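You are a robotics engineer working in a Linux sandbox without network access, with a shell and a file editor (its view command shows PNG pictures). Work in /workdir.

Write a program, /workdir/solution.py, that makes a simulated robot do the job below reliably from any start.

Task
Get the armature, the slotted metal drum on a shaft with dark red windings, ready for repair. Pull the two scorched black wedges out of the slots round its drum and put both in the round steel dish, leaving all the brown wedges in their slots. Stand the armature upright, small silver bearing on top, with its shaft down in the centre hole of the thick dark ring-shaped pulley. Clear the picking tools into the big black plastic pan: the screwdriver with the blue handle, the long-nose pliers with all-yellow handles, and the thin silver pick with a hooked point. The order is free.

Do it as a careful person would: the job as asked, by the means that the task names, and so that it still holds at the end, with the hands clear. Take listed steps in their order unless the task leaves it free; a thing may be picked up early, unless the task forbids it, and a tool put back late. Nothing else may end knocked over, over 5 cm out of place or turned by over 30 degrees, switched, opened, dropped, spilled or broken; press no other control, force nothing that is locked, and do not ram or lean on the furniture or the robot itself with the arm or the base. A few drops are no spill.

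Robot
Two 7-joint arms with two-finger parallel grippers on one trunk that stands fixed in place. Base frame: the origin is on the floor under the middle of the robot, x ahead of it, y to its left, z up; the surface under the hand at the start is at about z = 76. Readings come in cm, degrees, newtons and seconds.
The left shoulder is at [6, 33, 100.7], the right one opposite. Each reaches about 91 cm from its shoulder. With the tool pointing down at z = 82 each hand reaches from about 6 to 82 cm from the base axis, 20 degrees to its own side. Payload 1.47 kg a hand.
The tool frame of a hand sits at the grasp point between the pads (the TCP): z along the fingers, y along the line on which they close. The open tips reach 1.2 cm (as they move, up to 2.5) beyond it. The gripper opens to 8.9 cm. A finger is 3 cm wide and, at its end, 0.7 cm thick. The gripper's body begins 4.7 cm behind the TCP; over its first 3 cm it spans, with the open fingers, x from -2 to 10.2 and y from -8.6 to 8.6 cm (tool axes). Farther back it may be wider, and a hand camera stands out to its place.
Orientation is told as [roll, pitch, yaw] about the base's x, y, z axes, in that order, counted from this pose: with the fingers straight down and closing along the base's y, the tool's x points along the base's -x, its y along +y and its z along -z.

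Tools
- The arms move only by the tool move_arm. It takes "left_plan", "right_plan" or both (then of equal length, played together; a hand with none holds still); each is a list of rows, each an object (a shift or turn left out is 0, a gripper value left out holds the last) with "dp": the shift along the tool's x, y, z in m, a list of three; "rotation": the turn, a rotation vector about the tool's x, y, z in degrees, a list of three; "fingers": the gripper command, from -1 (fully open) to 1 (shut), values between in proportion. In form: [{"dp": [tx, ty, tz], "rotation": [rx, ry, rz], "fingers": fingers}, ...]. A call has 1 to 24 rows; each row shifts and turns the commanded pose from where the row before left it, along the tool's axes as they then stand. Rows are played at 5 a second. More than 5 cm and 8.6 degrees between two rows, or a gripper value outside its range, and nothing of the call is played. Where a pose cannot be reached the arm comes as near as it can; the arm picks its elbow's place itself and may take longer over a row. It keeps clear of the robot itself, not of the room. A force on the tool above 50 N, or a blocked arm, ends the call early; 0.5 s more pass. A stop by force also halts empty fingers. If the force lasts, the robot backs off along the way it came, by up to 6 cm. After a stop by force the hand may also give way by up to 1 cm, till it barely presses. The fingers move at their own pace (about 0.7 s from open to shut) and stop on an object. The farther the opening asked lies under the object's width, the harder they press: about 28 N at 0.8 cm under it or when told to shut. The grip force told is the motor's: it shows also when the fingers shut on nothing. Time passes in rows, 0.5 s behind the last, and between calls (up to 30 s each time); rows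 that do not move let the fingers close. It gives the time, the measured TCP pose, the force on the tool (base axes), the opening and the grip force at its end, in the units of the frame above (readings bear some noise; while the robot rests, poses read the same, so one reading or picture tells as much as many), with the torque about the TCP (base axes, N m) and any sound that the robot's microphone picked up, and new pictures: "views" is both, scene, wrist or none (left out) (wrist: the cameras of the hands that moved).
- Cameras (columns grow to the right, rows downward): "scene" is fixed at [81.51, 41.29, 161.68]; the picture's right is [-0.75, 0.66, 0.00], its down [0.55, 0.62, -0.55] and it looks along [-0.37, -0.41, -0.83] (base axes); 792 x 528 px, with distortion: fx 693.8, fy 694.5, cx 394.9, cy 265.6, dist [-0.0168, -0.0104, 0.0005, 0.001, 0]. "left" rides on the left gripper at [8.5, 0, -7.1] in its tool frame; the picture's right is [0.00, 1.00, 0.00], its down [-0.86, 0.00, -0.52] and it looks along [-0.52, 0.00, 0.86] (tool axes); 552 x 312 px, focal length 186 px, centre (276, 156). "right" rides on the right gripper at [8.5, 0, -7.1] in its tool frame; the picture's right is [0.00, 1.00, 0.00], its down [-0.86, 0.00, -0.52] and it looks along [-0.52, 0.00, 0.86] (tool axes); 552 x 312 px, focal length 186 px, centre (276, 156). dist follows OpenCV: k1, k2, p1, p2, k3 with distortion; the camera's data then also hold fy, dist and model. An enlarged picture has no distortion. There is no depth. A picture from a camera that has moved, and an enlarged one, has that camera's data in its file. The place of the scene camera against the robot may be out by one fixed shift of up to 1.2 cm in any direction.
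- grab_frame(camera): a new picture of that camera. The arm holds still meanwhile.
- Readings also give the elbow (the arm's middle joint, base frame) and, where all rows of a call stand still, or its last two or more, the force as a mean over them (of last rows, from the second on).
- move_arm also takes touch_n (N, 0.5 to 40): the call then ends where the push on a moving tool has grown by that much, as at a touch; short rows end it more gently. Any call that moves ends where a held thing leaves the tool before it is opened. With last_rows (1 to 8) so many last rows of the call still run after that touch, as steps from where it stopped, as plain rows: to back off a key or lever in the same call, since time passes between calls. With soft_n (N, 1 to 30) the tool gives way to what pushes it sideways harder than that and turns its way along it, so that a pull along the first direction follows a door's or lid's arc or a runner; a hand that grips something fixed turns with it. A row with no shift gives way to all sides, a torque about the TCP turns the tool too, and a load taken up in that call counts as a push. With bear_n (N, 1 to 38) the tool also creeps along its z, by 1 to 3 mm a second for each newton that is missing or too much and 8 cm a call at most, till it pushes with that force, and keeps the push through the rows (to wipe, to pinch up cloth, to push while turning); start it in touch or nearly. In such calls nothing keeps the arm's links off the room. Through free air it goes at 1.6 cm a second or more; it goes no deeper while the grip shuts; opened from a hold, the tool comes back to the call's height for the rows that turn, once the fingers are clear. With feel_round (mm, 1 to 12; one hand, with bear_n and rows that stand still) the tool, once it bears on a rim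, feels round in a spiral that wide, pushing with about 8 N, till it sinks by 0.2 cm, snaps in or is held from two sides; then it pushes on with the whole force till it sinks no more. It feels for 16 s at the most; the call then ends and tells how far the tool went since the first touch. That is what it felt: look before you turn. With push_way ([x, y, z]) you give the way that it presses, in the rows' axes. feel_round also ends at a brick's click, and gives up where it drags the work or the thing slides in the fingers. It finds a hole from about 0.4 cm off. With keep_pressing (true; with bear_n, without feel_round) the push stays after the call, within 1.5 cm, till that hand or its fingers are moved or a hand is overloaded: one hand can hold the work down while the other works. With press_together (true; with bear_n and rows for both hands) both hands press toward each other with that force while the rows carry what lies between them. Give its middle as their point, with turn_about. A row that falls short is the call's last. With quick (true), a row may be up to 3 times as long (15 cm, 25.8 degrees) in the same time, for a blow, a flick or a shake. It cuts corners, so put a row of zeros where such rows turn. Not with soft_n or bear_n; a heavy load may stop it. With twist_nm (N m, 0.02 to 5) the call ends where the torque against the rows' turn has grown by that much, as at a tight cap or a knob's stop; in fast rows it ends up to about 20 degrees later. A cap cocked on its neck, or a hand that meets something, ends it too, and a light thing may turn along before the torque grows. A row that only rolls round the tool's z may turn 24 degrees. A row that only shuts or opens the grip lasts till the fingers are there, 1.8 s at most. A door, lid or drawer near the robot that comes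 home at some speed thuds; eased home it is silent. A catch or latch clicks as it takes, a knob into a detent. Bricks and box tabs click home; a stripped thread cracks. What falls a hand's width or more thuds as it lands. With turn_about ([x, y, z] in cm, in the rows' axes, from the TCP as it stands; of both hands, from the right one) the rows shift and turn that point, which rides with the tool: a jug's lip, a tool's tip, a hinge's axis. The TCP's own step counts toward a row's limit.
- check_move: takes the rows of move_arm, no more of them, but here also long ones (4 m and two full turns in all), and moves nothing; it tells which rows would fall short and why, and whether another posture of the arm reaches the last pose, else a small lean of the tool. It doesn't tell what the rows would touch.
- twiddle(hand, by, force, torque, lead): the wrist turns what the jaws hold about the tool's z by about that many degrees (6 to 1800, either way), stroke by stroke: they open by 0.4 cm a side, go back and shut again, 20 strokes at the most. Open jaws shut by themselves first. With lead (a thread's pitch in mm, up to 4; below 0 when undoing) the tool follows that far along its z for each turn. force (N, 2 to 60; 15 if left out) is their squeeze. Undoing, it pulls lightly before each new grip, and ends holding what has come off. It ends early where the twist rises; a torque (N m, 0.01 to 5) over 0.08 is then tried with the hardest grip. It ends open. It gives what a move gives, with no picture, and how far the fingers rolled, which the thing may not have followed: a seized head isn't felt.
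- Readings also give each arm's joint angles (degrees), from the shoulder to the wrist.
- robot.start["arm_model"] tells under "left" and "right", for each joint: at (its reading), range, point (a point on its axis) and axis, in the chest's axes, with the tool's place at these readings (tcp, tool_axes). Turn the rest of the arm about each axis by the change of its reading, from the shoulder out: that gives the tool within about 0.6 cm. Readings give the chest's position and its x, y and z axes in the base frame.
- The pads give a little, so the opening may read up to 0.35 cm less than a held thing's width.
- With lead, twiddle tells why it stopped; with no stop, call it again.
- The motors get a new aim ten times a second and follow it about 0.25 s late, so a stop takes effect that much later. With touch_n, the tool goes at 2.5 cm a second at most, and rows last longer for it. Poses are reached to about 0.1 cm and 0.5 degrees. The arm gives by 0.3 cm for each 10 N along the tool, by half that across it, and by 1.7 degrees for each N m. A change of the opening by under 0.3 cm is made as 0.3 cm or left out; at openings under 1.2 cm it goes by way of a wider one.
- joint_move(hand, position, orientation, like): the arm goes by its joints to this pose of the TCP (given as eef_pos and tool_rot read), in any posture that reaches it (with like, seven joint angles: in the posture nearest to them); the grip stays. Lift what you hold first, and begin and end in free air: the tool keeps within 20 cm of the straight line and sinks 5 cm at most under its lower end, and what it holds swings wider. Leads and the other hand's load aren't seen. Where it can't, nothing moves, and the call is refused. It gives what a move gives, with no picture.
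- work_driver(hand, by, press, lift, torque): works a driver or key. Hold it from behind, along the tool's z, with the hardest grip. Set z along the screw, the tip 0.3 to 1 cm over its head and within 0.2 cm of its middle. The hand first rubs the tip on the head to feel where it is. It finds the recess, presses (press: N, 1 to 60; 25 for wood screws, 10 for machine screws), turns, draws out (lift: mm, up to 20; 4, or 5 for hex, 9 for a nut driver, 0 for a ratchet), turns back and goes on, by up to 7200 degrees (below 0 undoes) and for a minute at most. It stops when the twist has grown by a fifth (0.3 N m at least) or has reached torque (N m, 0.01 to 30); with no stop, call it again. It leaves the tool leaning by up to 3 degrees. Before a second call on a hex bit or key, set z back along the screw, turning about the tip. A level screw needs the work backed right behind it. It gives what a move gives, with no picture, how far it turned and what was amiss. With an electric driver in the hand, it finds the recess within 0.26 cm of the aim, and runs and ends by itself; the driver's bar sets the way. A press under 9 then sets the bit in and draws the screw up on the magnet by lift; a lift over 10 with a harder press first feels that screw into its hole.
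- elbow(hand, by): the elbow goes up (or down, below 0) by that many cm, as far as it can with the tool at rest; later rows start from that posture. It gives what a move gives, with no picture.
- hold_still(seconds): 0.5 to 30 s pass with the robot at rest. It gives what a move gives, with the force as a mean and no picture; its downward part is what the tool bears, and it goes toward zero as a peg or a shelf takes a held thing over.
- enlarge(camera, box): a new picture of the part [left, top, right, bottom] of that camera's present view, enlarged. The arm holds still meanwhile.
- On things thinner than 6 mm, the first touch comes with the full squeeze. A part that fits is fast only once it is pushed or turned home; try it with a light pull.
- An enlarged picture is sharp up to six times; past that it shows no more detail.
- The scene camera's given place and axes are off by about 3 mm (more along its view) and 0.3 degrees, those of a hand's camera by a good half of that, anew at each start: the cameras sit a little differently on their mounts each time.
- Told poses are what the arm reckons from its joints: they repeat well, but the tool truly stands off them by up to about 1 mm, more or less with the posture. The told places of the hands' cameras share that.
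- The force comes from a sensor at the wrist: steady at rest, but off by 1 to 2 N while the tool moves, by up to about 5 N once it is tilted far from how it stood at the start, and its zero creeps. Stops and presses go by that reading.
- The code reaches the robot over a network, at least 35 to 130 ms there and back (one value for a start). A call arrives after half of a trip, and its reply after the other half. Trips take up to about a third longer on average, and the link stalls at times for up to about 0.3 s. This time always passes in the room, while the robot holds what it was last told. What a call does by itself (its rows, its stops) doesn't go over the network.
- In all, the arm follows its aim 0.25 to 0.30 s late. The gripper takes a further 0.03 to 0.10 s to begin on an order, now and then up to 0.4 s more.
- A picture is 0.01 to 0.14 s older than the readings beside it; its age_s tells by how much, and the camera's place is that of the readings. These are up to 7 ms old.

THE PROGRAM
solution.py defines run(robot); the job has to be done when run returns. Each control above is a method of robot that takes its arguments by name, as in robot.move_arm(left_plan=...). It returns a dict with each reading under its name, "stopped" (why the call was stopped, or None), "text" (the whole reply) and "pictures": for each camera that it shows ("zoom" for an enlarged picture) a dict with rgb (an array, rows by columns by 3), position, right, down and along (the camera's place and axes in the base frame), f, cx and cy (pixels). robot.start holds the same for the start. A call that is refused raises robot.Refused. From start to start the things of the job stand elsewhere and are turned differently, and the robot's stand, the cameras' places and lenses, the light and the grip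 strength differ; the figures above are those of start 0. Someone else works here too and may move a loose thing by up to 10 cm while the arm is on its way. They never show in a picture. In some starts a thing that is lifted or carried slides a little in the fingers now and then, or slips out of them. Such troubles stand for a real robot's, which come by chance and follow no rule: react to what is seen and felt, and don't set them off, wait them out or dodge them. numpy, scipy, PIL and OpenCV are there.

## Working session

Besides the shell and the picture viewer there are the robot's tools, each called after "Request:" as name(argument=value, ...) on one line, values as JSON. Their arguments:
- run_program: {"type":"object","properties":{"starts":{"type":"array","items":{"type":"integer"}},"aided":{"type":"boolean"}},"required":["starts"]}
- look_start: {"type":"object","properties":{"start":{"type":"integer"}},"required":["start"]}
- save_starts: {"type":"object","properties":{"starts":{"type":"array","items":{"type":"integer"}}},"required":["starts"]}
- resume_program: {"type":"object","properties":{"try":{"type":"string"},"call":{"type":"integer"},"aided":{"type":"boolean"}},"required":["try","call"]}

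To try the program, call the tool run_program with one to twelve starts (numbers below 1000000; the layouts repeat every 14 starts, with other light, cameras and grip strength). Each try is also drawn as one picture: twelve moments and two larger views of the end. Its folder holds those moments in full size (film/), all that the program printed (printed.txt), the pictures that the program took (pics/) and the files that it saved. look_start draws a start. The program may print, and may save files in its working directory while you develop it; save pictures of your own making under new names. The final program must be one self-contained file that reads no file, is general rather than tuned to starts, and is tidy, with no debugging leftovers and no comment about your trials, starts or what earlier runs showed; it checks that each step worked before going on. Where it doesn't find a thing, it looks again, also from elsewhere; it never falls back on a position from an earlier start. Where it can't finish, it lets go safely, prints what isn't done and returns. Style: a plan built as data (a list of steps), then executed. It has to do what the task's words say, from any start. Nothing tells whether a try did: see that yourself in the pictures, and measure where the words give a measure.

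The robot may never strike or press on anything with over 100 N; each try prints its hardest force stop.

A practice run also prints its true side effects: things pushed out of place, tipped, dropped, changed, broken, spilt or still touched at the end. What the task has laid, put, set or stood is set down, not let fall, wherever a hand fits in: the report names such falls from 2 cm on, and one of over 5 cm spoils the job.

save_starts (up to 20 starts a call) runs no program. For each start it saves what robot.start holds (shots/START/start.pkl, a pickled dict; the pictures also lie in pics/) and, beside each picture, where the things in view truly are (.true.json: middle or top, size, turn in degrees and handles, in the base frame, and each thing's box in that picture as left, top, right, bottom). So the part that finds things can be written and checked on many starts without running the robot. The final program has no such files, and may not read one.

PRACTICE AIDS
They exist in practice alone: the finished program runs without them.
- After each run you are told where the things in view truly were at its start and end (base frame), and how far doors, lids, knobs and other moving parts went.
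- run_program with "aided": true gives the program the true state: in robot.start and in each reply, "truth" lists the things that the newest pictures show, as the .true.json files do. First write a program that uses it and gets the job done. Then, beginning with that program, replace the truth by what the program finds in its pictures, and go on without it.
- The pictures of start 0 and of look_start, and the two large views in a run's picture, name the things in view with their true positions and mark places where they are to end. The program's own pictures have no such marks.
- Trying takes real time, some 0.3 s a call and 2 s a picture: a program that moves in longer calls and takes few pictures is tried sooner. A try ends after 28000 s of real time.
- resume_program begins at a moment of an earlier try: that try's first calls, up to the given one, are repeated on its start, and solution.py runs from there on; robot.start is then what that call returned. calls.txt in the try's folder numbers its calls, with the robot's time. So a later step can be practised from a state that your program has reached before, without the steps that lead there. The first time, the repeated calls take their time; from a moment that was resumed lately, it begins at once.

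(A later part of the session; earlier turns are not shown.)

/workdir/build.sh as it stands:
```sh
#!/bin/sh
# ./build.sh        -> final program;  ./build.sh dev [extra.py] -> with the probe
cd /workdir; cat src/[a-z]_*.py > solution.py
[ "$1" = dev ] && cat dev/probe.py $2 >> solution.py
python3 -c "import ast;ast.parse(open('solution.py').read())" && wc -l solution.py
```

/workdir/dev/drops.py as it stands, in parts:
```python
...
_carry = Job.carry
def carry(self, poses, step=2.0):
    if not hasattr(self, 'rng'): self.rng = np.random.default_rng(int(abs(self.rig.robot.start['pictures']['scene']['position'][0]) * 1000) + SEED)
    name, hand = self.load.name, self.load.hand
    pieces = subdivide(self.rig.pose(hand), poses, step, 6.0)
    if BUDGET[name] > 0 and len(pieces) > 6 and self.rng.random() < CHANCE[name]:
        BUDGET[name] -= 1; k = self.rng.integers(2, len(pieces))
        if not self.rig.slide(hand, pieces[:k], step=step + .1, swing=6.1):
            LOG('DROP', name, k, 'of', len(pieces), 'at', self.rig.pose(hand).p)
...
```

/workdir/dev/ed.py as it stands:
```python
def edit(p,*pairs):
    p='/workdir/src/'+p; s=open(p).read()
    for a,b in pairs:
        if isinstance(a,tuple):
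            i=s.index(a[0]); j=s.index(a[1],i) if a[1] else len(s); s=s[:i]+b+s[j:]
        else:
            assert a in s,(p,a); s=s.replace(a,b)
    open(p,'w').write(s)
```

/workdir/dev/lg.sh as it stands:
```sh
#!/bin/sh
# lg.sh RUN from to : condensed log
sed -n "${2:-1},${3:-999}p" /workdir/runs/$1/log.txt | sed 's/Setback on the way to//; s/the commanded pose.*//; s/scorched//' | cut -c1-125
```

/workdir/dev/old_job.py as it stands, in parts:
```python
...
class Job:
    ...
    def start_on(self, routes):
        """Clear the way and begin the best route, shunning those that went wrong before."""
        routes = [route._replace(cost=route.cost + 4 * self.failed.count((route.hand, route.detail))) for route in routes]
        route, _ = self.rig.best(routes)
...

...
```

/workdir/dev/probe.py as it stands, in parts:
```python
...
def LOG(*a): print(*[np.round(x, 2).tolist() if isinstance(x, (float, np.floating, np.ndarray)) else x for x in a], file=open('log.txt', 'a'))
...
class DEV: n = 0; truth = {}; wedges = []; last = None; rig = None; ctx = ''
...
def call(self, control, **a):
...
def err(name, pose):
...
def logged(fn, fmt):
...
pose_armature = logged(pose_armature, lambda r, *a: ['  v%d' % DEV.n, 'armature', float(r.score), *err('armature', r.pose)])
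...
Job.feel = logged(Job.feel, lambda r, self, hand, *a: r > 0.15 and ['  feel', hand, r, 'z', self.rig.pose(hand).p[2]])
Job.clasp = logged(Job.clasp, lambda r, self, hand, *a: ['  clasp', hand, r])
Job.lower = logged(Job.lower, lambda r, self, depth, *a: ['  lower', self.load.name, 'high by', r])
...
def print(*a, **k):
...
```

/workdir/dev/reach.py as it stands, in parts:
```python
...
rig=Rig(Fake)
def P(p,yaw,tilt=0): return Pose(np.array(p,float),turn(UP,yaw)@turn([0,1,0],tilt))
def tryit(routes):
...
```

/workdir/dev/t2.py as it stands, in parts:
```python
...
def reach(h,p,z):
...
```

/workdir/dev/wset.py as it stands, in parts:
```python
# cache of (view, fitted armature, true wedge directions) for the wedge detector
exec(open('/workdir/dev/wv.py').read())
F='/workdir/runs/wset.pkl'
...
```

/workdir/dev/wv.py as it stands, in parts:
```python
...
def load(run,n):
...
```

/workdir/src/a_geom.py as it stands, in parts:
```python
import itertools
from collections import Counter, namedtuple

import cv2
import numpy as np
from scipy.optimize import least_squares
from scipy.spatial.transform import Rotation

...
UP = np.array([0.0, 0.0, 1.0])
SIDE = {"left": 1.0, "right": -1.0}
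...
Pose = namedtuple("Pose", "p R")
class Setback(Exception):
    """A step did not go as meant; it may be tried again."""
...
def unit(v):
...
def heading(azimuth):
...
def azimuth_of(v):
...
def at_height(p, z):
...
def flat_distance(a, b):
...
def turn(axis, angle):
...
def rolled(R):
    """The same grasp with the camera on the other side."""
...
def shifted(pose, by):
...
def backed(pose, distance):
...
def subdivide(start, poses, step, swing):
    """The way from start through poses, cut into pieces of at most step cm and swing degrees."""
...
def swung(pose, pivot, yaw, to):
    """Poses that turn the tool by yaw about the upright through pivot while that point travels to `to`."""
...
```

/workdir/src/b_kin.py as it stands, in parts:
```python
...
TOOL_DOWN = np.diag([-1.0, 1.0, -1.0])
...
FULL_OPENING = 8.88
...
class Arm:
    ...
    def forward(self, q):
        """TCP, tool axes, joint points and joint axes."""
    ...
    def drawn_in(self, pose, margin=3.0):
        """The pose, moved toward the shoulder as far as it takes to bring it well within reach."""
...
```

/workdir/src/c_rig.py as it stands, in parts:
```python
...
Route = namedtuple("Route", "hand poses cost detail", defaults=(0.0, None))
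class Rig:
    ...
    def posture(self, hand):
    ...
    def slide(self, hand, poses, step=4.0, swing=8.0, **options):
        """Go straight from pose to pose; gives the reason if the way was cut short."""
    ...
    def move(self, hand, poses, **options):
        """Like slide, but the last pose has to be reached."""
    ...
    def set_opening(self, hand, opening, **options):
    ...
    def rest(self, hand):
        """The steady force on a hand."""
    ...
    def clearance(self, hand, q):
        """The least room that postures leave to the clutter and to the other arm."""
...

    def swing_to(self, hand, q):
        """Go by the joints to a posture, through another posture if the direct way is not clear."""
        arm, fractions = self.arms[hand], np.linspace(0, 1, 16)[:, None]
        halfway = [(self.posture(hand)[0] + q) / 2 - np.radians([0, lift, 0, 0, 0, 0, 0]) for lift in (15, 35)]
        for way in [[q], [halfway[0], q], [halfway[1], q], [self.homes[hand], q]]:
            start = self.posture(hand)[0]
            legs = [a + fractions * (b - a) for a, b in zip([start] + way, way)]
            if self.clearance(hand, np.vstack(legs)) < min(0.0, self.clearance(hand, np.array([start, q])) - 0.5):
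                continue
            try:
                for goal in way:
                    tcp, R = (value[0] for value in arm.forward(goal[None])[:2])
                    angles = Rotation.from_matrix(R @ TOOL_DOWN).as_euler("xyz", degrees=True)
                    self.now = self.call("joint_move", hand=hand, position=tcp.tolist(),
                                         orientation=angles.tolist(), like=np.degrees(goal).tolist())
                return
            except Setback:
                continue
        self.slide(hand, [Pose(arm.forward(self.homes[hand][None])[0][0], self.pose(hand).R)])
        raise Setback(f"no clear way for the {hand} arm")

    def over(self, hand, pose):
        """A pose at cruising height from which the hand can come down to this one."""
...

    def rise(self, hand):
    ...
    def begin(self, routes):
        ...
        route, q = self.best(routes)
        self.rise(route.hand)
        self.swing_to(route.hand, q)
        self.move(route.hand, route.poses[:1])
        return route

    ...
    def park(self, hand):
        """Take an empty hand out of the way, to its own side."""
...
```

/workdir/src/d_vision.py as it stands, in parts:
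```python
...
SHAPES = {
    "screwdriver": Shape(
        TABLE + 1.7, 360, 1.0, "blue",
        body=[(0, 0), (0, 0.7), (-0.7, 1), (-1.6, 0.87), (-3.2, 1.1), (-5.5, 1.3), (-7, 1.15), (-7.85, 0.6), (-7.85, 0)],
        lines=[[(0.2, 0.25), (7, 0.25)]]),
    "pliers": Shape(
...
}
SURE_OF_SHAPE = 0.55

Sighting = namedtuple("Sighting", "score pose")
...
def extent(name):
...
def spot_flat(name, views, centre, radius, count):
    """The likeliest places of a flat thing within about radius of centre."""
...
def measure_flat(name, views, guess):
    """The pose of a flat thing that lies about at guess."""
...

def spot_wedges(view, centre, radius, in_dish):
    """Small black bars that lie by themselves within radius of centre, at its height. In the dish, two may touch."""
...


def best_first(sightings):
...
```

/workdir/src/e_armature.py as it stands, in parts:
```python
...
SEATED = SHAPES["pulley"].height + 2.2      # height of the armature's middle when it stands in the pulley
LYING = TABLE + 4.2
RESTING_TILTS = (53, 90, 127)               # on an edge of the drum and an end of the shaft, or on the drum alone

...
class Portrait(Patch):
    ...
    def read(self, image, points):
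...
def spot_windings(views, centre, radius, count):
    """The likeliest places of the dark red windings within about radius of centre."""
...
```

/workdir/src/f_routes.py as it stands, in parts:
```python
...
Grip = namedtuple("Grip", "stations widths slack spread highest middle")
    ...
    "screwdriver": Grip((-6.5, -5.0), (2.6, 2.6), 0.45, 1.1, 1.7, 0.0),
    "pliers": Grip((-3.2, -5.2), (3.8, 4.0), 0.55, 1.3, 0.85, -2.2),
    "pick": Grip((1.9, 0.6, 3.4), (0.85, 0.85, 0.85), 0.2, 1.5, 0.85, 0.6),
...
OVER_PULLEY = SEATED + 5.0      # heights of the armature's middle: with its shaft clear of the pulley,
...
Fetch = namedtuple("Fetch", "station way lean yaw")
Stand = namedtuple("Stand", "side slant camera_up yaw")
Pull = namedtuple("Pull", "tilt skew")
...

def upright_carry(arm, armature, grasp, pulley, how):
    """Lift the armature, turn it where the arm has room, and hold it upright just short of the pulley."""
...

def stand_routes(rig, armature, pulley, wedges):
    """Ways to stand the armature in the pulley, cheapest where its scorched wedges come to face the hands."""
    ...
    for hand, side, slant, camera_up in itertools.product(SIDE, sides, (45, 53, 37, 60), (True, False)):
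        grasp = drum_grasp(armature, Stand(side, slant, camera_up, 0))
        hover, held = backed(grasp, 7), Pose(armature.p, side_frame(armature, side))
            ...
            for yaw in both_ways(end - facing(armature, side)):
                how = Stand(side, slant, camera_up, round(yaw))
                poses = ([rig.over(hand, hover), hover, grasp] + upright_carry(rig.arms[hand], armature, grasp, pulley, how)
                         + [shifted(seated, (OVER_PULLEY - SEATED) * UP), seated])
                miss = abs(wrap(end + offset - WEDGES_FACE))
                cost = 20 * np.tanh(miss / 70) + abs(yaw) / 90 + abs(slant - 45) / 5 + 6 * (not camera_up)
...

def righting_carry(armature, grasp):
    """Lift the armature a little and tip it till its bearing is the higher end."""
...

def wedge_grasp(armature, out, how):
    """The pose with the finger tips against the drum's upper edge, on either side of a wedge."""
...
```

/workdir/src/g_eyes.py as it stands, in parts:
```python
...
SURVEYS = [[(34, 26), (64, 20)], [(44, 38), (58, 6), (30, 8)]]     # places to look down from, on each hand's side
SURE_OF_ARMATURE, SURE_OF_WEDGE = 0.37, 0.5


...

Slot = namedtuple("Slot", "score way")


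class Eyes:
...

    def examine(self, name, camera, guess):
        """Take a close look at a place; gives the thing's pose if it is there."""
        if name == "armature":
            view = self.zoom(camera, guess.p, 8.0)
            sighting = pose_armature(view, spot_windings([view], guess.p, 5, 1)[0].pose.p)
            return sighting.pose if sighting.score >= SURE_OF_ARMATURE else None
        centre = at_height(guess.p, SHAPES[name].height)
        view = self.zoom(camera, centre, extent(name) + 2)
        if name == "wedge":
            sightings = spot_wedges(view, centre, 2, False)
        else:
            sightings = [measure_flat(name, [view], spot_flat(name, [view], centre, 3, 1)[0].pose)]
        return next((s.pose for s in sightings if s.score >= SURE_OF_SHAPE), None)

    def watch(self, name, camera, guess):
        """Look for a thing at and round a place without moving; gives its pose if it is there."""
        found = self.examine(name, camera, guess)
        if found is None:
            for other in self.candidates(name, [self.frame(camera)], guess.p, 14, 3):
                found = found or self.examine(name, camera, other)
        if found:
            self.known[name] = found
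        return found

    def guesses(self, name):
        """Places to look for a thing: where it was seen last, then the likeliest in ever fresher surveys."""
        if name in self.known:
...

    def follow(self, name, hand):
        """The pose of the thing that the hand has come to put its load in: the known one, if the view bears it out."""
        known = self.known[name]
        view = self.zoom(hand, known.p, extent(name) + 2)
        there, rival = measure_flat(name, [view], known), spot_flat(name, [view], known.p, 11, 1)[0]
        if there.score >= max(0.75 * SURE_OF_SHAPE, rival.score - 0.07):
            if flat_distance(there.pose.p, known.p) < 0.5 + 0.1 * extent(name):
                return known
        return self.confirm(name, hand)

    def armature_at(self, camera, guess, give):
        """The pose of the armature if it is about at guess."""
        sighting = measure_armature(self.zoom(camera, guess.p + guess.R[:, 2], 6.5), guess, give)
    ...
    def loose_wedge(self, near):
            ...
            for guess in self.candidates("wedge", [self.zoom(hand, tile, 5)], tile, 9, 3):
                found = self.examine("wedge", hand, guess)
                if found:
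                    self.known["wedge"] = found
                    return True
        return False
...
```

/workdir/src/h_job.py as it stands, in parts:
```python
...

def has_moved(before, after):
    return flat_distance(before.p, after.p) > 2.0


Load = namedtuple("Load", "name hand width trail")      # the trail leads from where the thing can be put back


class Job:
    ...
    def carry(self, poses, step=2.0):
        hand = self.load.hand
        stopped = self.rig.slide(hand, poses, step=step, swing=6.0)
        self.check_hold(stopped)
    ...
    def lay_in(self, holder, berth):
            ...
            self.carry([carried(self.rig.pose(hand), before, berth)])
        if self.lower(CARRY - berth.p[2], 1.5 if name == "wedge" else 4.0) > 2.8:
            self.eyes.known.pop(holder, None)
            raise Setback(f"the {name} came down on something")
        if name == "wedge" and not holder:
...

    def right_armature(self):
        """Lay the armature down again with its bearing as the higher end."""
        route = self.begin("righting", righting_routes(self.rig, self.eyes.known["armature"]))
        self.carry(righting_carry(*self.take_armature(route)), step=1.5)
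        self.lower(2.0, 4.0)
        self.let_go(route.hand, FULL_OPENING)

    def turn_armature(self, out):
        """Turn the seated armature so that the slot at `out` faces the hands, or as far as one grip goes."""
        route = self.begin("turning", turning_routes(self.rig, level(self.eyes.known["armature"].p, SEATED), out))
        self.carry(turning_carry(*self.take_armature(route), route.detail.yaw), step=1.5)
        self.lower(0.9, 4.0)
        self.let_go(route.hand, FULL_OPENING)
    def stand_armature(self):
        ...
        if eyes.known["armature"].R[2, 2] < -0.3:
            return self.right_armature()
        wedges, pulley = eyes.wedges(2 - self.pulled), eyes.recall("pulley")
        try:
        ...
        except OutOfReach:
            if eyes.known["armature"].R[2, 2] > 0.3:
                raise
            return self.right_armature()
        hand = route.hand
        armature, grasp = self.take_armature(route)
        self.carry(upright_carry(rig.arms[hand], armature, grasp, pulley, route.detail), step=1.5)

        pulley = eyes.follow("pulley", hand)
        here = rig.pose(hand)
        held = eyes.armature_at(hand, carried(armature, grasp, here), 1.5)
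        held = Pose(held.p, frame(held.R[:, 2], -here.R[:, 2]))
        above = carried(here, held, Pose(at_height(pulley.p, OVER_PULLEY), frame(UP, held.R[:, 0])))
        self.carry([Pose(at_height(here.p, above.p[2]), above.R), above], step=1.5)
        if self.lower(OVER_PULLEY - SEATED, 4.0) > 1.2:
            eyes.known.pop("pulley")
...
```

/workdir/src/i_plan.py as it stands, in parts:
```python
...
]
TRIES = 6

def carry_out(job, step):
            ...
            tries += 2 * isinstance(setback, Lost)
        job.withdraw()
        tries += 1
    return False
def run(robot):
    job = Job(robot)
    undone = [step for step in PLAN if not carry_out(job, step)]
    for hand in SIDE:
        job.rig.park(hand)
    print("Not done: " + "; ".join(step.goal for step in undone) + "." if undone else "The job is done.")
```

```bash
cd /workdir; dev/lg.sh 014_start30 | grep -n "" | sed -n '/DROP wedge/,/ROUTE pick/p' | grep -v "rest\|armature\|pick\|wedges true" | cut -c1-135 | head -50; echo; dev/lg.sh 014_start21 | grep -B6 -A6 "no clear way"; dev/lg.sh 014_start24 | tail -22
```

```text
76:DROP wedge 5 of 24 at [71.61, -3.47, 87.0]
78:PRINT  'one  wedge lies in the dish': the wedge slipped out of the fingers.
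79:  v50 dish 0.85 err [0.07, -0.13] 0 
94:  v65 wedges (0.54, [71.9, -2.7]) true [[71.6, -2.4, 77.4], [78.0, 6.4, 83.7]]
95:  v66 wedges (0.54, [71.9, -2.7]) true [[71.6, -2.4, 77.4], [78.0, 6.4, 83.7]]
99:  signs -43:0.12 -25:0.21 -8:0.10 12:0.04 29:0.01 47:0.46 true [83]
101:  signs -46:0.36 -29:0.08 -13:0.14 6:0.24 24:0.07 43:0.02 true [131]
103:  signs -38:0.22 -21:0.11 -3:0.00 15:0.19 34:0.22 true [178]
105:  signs -46:0.42 -29:0.17 -13:0.08 8:0.08 26:0.14 42:0.21 true [-138]
106:ROUTE turning left (220, 45, True, -112) t 379
109:  clasp left 7.59
112:  v78 dish 0.85 err [0.23, 0.19] 0 
114:  v80 wedges (0.55, [71.8, -2.2]) true [[71.6, -2.4, 77.4], [72.2, 6.5, 83.7]]
115:  v81 wedges (0.55, [71.8, -2.2]) true [[71.6, -2.4, 77.4], [72.2, 6.5, 83.7]]
121:  v87 wedges (0.41, [71.7, 15.4]) true [[71.6, -2.4, 77.4], [72.2, 6.5, 83.7]]
133:  signs -47:0.19 -28:0.99 -12:0.00 6:0.00 27:0.05 44:0.26 true [-28]
134:ROUTE pull right (54, 0) t 434
135:  clasp left 2.28
137:  signs -35:0.23 -18:0.17 0:0.87 18:0.06 37:0.29 true [-1]
138:  feel right 0.65 z 84.95
139:  clasp right 0.15
140:  v102 dish 0.79 err [0.07, 0.03] 0 
141:  lower wedge high by 0.64
142:  v103 dish 0.85 err [0.07, -0.13] 0 
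143:  v104 wedges (1.0, [36.4, -15.7]) true [[71.6, -2.4, 77.4], [36.3, -15.6, 77.6]]
144:  v105 dish 0.86 err [0.07, -0.13] 0 
145:  v106 wedges (1.0, [36.4, -15.7]) true [[71.6, -2.4, 77.4], [36.3, -15.6, 77.6]]
159:  v120 wedges (0.54, [71.9, -2.7]) true [[71.6, -2.4, 77.4], [36.3, -15.6, 77.6]]
160:  v121 wedges (0.56, [71.9, -2.6]) true [[71.6, -2.4, 77.4], [36.3, -15.6, 77.6]]
161:ROUTE wedge right (0, 0, 28, 1) t 510
164:  v124 wedges (0.37, [71.1, -3.3]) true [[71.6, -2.4, 77.4], [36.3, -15.6, 77.6]]
166:PRINT  'both  wedges lie in the dish': the wedge is no longer where it was.
167:  v126 dish 0.85 err [0.07, -0.13] 0 
168:  v127 wedges (1.0, [36.4, -15.7]) true [[71.6, -2.4, 77.4], [36.3, -15.6, 77.6]]
170:  v129 wedges (0.15, [66.0, -3.3]) true [[71.6, -2.4, 77.4]]
178:  v137 wedges (0.28, [76.1, 1.4]) true [[71.6, -2.4, 77.4]]
184:  v143 wedges (0.54, [71.9, -2.6]) true [[71.6, -2.4, 77.4]]
185:  v144 wedges (0.56, [71.9, -2.6]) true [[71.6, -2.4, 77.4]]
186:ROUTE wedge right (0, 0, 18, 1) t 538
189:  v147 wedges (0.34, [71.1, -3.3]) true [[71.6, -2.4, 77.4]]
191:PRINT  'both  wedges lie in the dish': the wedge is no longer where it was.
192:  v149 dish 0.85 err [0.07, -0.13] 0 
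193:  v150 wedges (1.0, [36.4, -15.7]) true [[71.6, -2.4, 77.4], [36.3, -15.6, 77.6]]
207:  v164 wedges (0.52, [71.9, -2.7]) true [[71.6, -2.4, 77.4]]
208:  v165 wedges (0.57, [71.9, -2.7]) true [[71.6, -2.4, 77.4]]
209:ROUTE wedge right (0, 180, -15, 1) t 568
211:  v167 wedges (0.13, [75.0, -4.0]) true [[71.6, -2.4, 77.4]]
213:  v169 wedges (0.39, [71.1, -3.3]) true [[71.6, -2.4, 77.4]]
215:PRINT  'both  wedges lie in the dish': the wedge is no longer where it was.
216:  v171 dish 0.84 err [0.07, -0.13] 0 

  v134 wedges (1.0, [38.9, -26.9]) (1.0, [38.9, -22.0]) true [[38.9, -26.8, 77.6], [38.9, -21.9, 77.6]]
  v135 pick 0.73 err [-0.05, -0.14] 0 0.14 0.60 0.39 0.73 0.17
  REFUSED joint_move was refused: it found no way there; nothing moved
  REFUSED joint_move was refused: it found no way there; nothing moved
  REFUSED joint_move was refused: it found no way there; nothing moved
  REFUSED joint_move was refused: it found no way there; nothing moved
PRINT  'the pick lies in the pan': no clear way for the left arm.
  v136 pick 0.72 err [-0.05, -0.14] 0 0.14 0.59 0.40 0.74 0.11
  v137 pan 0.84 err [0.31, -0.01] -1 
ROUTE pick right (0, 180, 0, 48) t 662
  v138 pick 0.69 err [-0.13, 0.2] 0 0.13 0.60 0.34 0.73 0.24
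  feel right 0.94 z 79.04
  clasp right 0.87
  clasp right 3.92
  lower pliers high by 0.08
   ~ long nose pliers [74.5, -14.1, 77.0] 14.0 -> [40.0, -0.7, 76.5] 0.0 0
  v145 pliers 0.85 err [0.19, -0.09] 0 
ROUTE pliers left (0, 0, 0, -51) t 1058
  feel left 0.18 z 84.89
  v146 pliers 0.86 err [0.3, 0.13] 0 
  feel left 0.26 z 78.3
  clasp left 3.88
   ~ long nose pliers [40.0, -0.7, 76.5] 0.0 -> [41.8, 37.3, 84.5] -53.0 0
  v147 pan 0.34 err [3.33, -3.71] -7 
  v148 pan 0.41 err [0.67, -4.38] 73 
  v150 pan 0.35 err [1.56, -8.16] -63 
  v151 pan 0.32 err [6.67, -9.49] -14 
  v152 pan 0.34 err [-0.89, -9.71] -78 
  v153 pan 0.59 err [3.11, -3.71] 1 
  lower pliers high by 1.77
   ~ long nose pliers [41.8, 37.3, 84.5] -53.0 -> [41.6, 37.6, 79.7] -53.0 28
  v154 pliers 0.73 err [0.51, 0.69] 7 
  v155 pan 0.85 err [0.22, -0.38] 1 
  v156 armature 0.73 err [0.09, 0.06, 0.25] 1.3
PRINT Not done: the screwdriver lies in the pan.
```

```bash
cd /workdir; cat > /tmp/e.py <<'E'
import sys; sys.path.insert(0,'/workdir/dev')
from ed import edit
edit('c_rig.py',
(('''    def swing_to(self, hand, q):''','''    def over('''),'''    def swing_to(self, hand, q):
        """Go by the joints to a posture, through another one if the direct way is not clear; gives whether it did."""
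        arm, fractions = self.arms[hand], np.linspace(0, 1, 16)[:, None]
        halfway = [(self.posture(hand)[0] + q) / 2 - np.radians([0, lift, 0, 0, 0, 0, 0]) for lift in (15, 35)]
        for way in [[q], [halfway[0], q], [halfway[1], q], [self.homes[hand], q]]:
            start = self.posture(hand)[0]
            legs = [a + fractions * (b - a) for a, b in zip([start] + way, way)]
            if self.clearance(hand, np.vstack(legs)) < min(0.0, self.clearance(hand, np.array([start, q])) - 0.5):
                continue
            with suppress(Setback):
                for goal in way:
                    tcp, R = (value[0] for value in arm.forward(goal[None])[:2])
                    angles = Rotation.from_matrix(R @ TOOL_DOWN).as_euler("xyz", degrees=True)
                    self.now = self.call("joint_move", hand=hand, position=tcp.tolist(),
                                         orientation=angles.tolist(), like=np.degrees(goal).tolist())
                return True
        return False

'''),
('''        self.rise(route.hand)
        self.swing_to(route.hand, q)
        self.move(route.hand, route.poses[:1])
''','''        hand = route.hand
        self.rise(hand)
        if not self.swing_to(hand, q):
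            self.slide(hand, [Pose(self.arms[hand].forward(self.homes[hand][None])[0][0], self.pose(hand).R)])
            if not self.swing_to(hand, q):
                raise Setback(f"no clear way for the {hand} arm")
        self.move(hand, route.poses[:1])
'''),
)
edit('a_geom.py',("from collections import Counter, namedtuple\n","from collections import Counter, namedtuple\nfrom contextlib import suppress\n"),
("from scipy.optimize import least_squares\n",""))
edit('d_vision.py',
("SURE_OF_SHAPE = 0.55\n","FAIR_FIT, CLEAR_FIT = 0.55, 0.7\n"),
('''def spot_wedges(''','''def end_for_end(name, pose):
    """The pose in which a thing covers the same ground the other way round."""
    along = np.array(SHAPES[name].body)[:, 0]
    return Pose(pose.p + (along.min() + along.max()) * pose.R[:, 0], rolled(pose.R))


def best_flat(name, view, centre, radius):
    """The best fit of a flat thing within about radius of centre, whichever way round it lies."""
    pose = spot_flat(name, [view], centre, radius, 1)[0].pose
    poses = [pose, end_for_end(name, pose)] if SHAPES[name].period == 360 else [pose]
    return best_first(measure_flat(name, [view], pose) for pose in poses)[0]


def spot_wedges('''),
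)
edit('e_armature.py',("(53, 90, 127) ","(53, 90, 117) "))
edit('g_eyes.py',
("SURE_OF_ARMATURE, SURE_OF_WEDGE = 0.37, 0.5","SURE_OF_ARMATURE, SURE_OF_WEDGE = 0.37, 0.5\nNOTHING = Sighting(0.0, None)"),
(('''    def examine(self''','''    def guesses('''),'''    def examine(self, name, camera, guess):
        """Take a close look at a place; gives what fits the thing best there."""
        if name == "armature":
            view = self.zoom(camera, guess.p, 8.0)
            score, pose = pose_armature(view, spot_windings([view], guess.p, 5, 1)[0].pose.p)
            return Sighting(score * FAIR_FIT / SURE_OF_ARMATURE, pose)
        centre = at_height(guess.p, SHAPES[name].height)
        view = self.zoom(camera, centre, extent(name) + 2)
        if name == "wedge":
            return (spot_wedges(view, centre, 2, False) + [NOTHING])[0]
        return best_flat(name, view, centre, 3)

    def watch(self, name, camera, guess):
        """Look for a thing at and round a place without moving; gives its pose if it is there."""
        best = self.examine(name, camera, guess)
        if best.score < CLEAR_FIT or flat_distance(best.pose.p, guess.p) > 2:
            for other in self.candidates(name, [self.frame(camera)], guess.p, 22, 3):
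                best = best_first([best, self.examine(name, camera, other)])[0]
                if best.score >= CLEAR_FIT:
                    break
        if best.score < FAIR_FIT:
            return None
        self.known[name] = best.pose
        return best.pose

'''),
(('''    def follow(self''','''    def armature_at'''),'''    def follow(self, name, hand):
        """The pose of the thing that a load is about to be put in: the known one, unless it is clearly elsewhere."""
        for camera in (hand, "scene"):
            known = self.known[name]
            score, pose = best_flat(name, self.frame(camera), known.p, 12)
            if has_moved(known, pose) and score >= CLEAR_FIT:
                self.known[name] = pose
            if not has_moved(self.known[name], pose) and score >= 0.75 * FAIR_FIT:
                break
        return self.known[name]

'''),
('''                found = self.examine("wedge", hand, guess)
                if found:
                    self.known["wedge"] = found
''','''                score, pose = self.examine("wedge", hand, guess)
                if score >= FAIR_FIT:
                    self.known["wedge"] = pose
'''),
('''Slot = namedtuple("Slot", "score way")
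''','''def has_moved(before, after):
    return flat_distance(before.p, after.p) > 2.0


Slot = namedtuple("Slot", "score way")
'''),
("flat_distance(best.pose.p, guess.p) > 2:","has_moved(guess, best.pose):"),
)
edit('f_routes.py',
('"pliers": Grip((-3.2, -5.2), (3.8, 4.0), 0.55, 1.3, 0.85, -2.2)','"pliers": Grip((-3.2, 0.6, -5.2), (3.8, 1.85, 4.0), 0.55, 1.3, 0.85, -2.2)'),
(('''def upright_carry(''','''def stand_routes'''),'''def tipping_carry(arm, armature, grasp, pulley, how, tilt):
    """Lift the armature, turn it where the arm has room, and hold it at this tilt just short of the pulley."""
    off = (armature.p - pulley.p) * [1, 1, 0]
    in_front = np.linalg.norm(off) > 11.5 and unit(off)[0] < -0.7
    middle = at_height(armature.p, max(LYING, armature.p[2]) + 2.6 if in_front else OVER_PULLEY)
    lifted = shifted(grasp, middle - armature.p)
    turning = swung(lifted, middle, how.yaw, middle)
    inward = max((arm.drawn_in(pose, 2.0).p - pose.p for pose in turning), key=np.linalg.norm)
    short = (at_height(pulley.p, OVER_MAT) + 12 * unit(off + inward) if in_front
             else at_height(pulley.p, OVER_PULLEY) + 12 * heading(180))
    goal = Pose(short, turn(UP, facing(armature, how.side) + how.yaw) @ turn([0, 1, 0], -tilt))
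    tipped = carried(grasp, Pose(armature.p, side_frame(armature, how.side)), goal)
    return [lifted] + [shifted(pose, inward) for pose in [lifted] + turning] + [tipped]


'''),
('''                poses = ([rig.over(hand, hover), hover, grasp] + upright_carry(rig.arms[hand], armature, grasp, pulley, how)
                         + [shifted(seated, (OVER_PULLEY - SEATED) * UP), seated])
''','''                carry = tipping_carry(rig.arms[hand], armature, grasp, pulley, how, 0)
                poses = [rig.over(hand, hover), hover, grasp] + carry + [shifted(seated, (OVER_PULLEY - SEATED) * UP), seated]
'''),
(('''def righting_carry(''','''def wedge_grasp'''),'''def righting_routes(rig, armature, pulley):
    """Ways to lay the armature down in front of the pulley with its bearing as the higher end."""
    routes = []
    for hand, slant, camera_up in itertools.product(SIDE, (45, 60, 75, 90, 105, 120), (True, False)):
        for yaw in (0, 45, -45, 90, -90, 135, -135, 180, -180):
            how = Stand(None, slant, camera_up, yaw)
            grasp = drum_grasp(armature, how)
            hover, carry = backed(grasp, 7), tipping_carry(rig.arms[hand], armature, grasp, pulley, how, RESTING_TILTS[0])
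            laid = Pose(at_height(carry[-1].p, LYING), carry[-1].R)
            if not scrapes(grasp) and not scrapes(laid):
                cost = abs(yaw) / 45 + 10 * (2 + grasp.R[2, 2] + laid.R[2, 2])
                routes.append(Route(hand, [rig.over(hand, hover), hover, grasp] + carry + [laid], cost, how))
    return routes


'''),
)
edit('h_job.py',
('''def has_moved(before, after):
    return flat_distance(before.p, after.p) > 2.0


''',''),
(('''    def right_armature(self):''','''    def turn_armature'''),'''    def right_armature(self):
        """Lay the armature down again in the open, with its bearing as the higher end."""
        pulley = self.eyes.recall("pulley")
        route = self.begin("righting", righting_routes(self.rig, self.eyes.known["armature"], pulley))
        armature, grasp = self.take_armature(route)
        self.carry(tipping_carry(self.rig.arms[route.hand], armature, grasp, pulley, route.detail, RESTING_TILTS[0]))
        held = carried(armature, grasp, self.rig.pose(route.hand))
        self.lower(held.p[2] - LYING, 4.0)
        self.let_go(route.hand, FULL_OPENING)
        self.eyes.known["armature"] = Pose(at_height(held.p, LYING), held.R)

'''),
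('''            if eyes.known["armature"].R[2, 2] > 0.3:
                raise
            return self.right_armature()
''','''            return self.right_armature()
'''),
("self.carry(upright_carry(rig.arms[hand], armature, grasp, pulley, route.detail), step=1.5)","self.carry(tipping_carry(rig.arms[hand], armature, grasp, pulley, route.detail, 0))"),
("self.carry([Pose(at_height(here.p, above.p[2]), above.R), above], step=1.5)","self.carry([Pose(at_height(here.p, above.p[2]), above.R), above])"),
("route.detail.yaw), step=1.5)","route.detail.yaw))"),
("        if self.lower(OVER_PULLEY - SEATED, 4.0) > 1.2:","        if not -1.1 < self.lower(OVER_PULLEY - SEATED, 4.0) < 1.2:"),
("        if self.lower(CARRY - berth.p[2], 1.5 if name == \"wedge\" else 4.0) > 2.8:","        if not -1.1 < self.lower(CARRY - berth.p[2], 1.5 if name == \"wedge\" else 4.0) < 2.8:"),
('f"the {name} came down on something"','f"the {name} did not come down where it should"'),
("def carry(self, poses, step=2.0):","def carry(self, poses, step=2.5):"),
("stopped = self.rig.slide(hand, poses, step=step, swing=6.0)","stopped = self.rig.slide(hand, poses, step=step)"),
)
edit('i_plan.py',
('''        job.withdraw()
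''','''        with suppress(Setback):
            job.withdraw()
'''),
('''    undone = [step for step in PLAN if not carry_out(job, step)]
    for hand in SIDE:
        job.rig.park(hand)
''','''    for _ in range(PASSES):
        undone = [step for step in PLAN if not carry_out(job, step)]
        if not undone:
            break
    for hand in SIDE:
        with suppress(Setback):
            job.rig.park(hand)
'''),
("TRIES = 6","TRIES, PASSES = 6, 2"),
)
E
python3 /tmp/e.py; grep -n "SURE_OF_SHAPE\|least_squares\|upright_carry\|righting_carry" src/*.py
sed -i "s/Job.clasp = logged(Job.clasp, lambda r, self, hand, \*a: \['  clasp', hand, r\])/Job.clasp = logged(Job.clasp, lambda r, self, hand, *a: ['  clasp', hand, r, 'N', self.rig.now[hand + '_finger_force']])/" dev/probe.py
cat >> dev/probe.py <<'E'
best_flat = logged(best_flat, lambda r, name, v, *a: ['  v%d' % DEV.n, name, float(r.score), *err(name, r.pose)])
E
sed -i 's/def carry(self, poses, step=2.0)/def carry(self, poses, step=2.5)/; s/poses, step, 6.0)/poses, step, 8.0)/; s/swing=6.1/swing=8.1/; s/len(pieces) > 6/len(pieces) > 4/' dev/drops.py
cat > /tmp/t.py <<'E'
exec(open('/workdir/dev/reach.py').read())
for (dx,dy) in ((0,0),(5,5),(5,-10)):
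  s=np.array([dx,dy,0]); pul=P(np.array([75.2,8.1,80.1])+s,0)
  for off in ((-13,-3),(-5,10),(-4,-10),(-25,0),(8,-8)):
    row=[]
    for tilt in (53,90,117):
      x=''
      for az in range(0,360,45):
        arm=P(at_height(pul.p+[*off,0],80.2),az,tilt)
        r=None
        if tilt<100: r,txt=tryit(stand_routes(rig,arm,pul,[]))
        if r: x+='S'
        else:
            r,txt=tryit(righting_routes(rig,arm,pul)); x+='r' if r else '.'
      row.append(x)
    print((dx,dy),off,*row,flush=True)
E
time python3 /tmp/t.py
```

```text
(0, 0) (-13, -3) SSSSSSSS rSSSSSSr rrrrrrrr
(0, 0) (-5, 10) SSSSSSSS rrSSSSrr .rrrrrr.
(0, 0) (-4, -10) SSSSSSSr rrSSSSSr ..rrrrr.
(0, 0) (-25, 0) SSSSSSSS SSSSSSSS rrrrrrrr
(0, 0) (8, -8) rr.....r ...SSr.. ...rrr..
(5, 5) (-13, -3) SSSSSSSS rrSSSSSr .rrrrrr.
(5, 5) (-5, 10) SSSSSSSS rrSSSSrr ..rrrr..
(5, 5) (-4, -10) rr.SS.rr r.SSSS.r ..rrrr..
(5, 5) (-25, 0) SSSSSSSS SSSSSSSS rrrrrrrr
(5, 5) (8, -8) r....... ........ ...rr...
(5, -10) (-13, -3) SSSSSSSS rrSSSSSr ..rrrrrr
(5, -10) (-5, 10) Sr.SSSrr r.SSSS.r ..rrrr..
(5, -10) (-4, -10) SSrSSS.r rr.SSSSr ...rrrr.
(5, -10) (-25, 0) SSSSSSSS rSSSSSSS rrrrrrrr
(5, -10) (8, -8) rr...... ....r... ....rr..
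real	2m50.281s
user	2m49.865s
sys	0m0.075s
```

```bash
cd /workdir; cat > /tmp/e.py <<'E'
import sys; sys.path.insert(0,'/workdir/dev')
from ed import edit
edit('f_routes.py',
('"side slant camera_up yaw")','"side slant camera_up tilt yaw")'),
('''def tipping_carry(arm, armature, grasp, pulley, how, tilt):
    """Lift the armature, turn it where the arm has room, and hold it at this tilt just short of the pulley."""''',
'''def tipping_carry(arm, armature, grasp, pulley, how):
    """Lift the armature, turn it where the arm has room, and hold it at its new tilt just short of the pulley."""'''),
("@ turn([0, 1, 0], -tilt))","@ turn([0, 1, 0], -how.tilt))"),
("Stand(side, slant, camera_up, 0)","Stand(side, slant, camera_up, 0, 0)"),
("Stand(side, slant, camera_up, round(yaw))","Stand(side, slant, camera_up, 0, round(yaw))"),
("pulley, how, 0)","pulley, how)"),
(('''def righting_routes(''','''def wedge_grasp'''),'''def righting_routes(rig, armature, pulley):
    """Ways to lay the armature down in front of the pulley: bearing up, or else at least turned toward the robot."""
    tilt_now, routes = round(np.degrees(np.arccos(armature.R[2, 2]))), []
    for hand, slant, camera_up, tilt in itertools.product(SIDE, range(30, 151, 15), (True, False), (RESTING_TILTS[0], tilt_now)):
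        for yaw in range(-180, 181, 45):
            how = Stand(None, slant, camera_up, tilt, yaw)
            grasp = drum_grasp(armature, how)
            if scrapes(grasp):
                break
            hover, carry = backed(grasp, 7), tipping_carry(rig.arms[hand], armature, grasp, pulley, how)
            laid = Pose(at_height(carry[-1].p, LYING), carry[-1].R)
            cost = abs(yaw) / 45 + 8 * (2 + grasp.R[2, 2] + laid.R[2, 2])
            if tilt > 75:
                cost += 15 + 15 * max(0.0, 0.3 + heading(azimuth_of(armature.R[:, 2]) + yaw)[0])
            if not scrapes(laid):
                routes.append(Route(hand, [rig.over(hand, hover), hover, grasp] + carry + [laid], cost, how))
    return routes


'''),
)
edit('h_job.py',
("route.detail, RESTING_TILTS[0]))","route.detail))"),
("pulley, route.detail, 0))","pulley, route.detail))"),
('"""Lay the armature down again in the open, with its bearing as the higher end."""','"""Lay the armature down again in the open, in a way from which it can be stood."""'),
)
E
python3 /tmp/e.py; sed -i 's/(0,0),(5,5),(5,-10)/(5,5),(0,-10)/; s/(-25,0),//; s/x+=.r. if r else .../x+=("r" if r.detail.tilt<75 else "m") if r else "."/' /tmp/t.py; time python3 /tmp/t.py
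```

```text
(5, 5) (-13, -3) SSSSSSSS rrSSSSSr mrrrrrrm
(5, 5) (-5, 10) SSSSSSSS rrSSSSrr mmrrrrmm
(5, 5) (-4, -10) rr.SSrrr rmSSSSmr mmrrrr.m
(5, 5) (8, -8) r....... ...rr..m ...rr...
(0, -10) (-13, -3) SSSSSSSS rrSSSSSS rrrrrrrr
(0, -10) (-5, 10) SSSSSSSS rrSSSSSr mmrrrrrm
(0, -10) (-4, -10) SSSSSSSS rrSSSSSr mmrrrrrm
(0, -10) (8, -8) rr..r... mm..SS.. mm..rr..
real	2m34.209s
user	2m34.267s
sys	0m0.040s
```

```bash
cd /workdir; cat > dev/drop_arm.py <<'E'

# ===== DEV: let the armature fall on purpose, to exercise the recovery
BUDGET = dict(armature=4)
_carry = Job.carry
def carry(self, poses, step=2.5):
    if not hasattr(self, 'rng'): self.rng = np.random.default_rng(int(abs(self.rig.robot.start['pictures']['scene']['position'][0]) * 1000))
    name, hand = self.load.name, self.load.hand
    pieces = subdivide(self.rig.pose(hand), poses, step, 8.0)
    second = len(poses) == 2
    if BUDGET[name] > 0 and len(pieces) > 3 and self.tried[-1][0] == 'armature' and (second or self.rng.random() < 0.4):
        BUDGET[name] -= 1; k = self.rng.integers(1 if second else max(1, len(pieces) - 8), len(pieces))
        if not self.rig.slide(hand, pieces[:k], step=step + .1, swing=8.1):
            LOG('DROP', name, k, 'of', len(pieces), 'at', self.rig.pose(hand).p)
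            self.rig.set_opening(hand, FULL_OPENING); self.rig.rest(hand)
        self.check_hold('left the tool')
    _carry(self, poses, step)
Job.carry = carry
PLAN[1:] = []; TRIES = 14; PASSES = 1
E
./build.sh dev dev/drop_arm.py
```

```text
1795 solution.py
```

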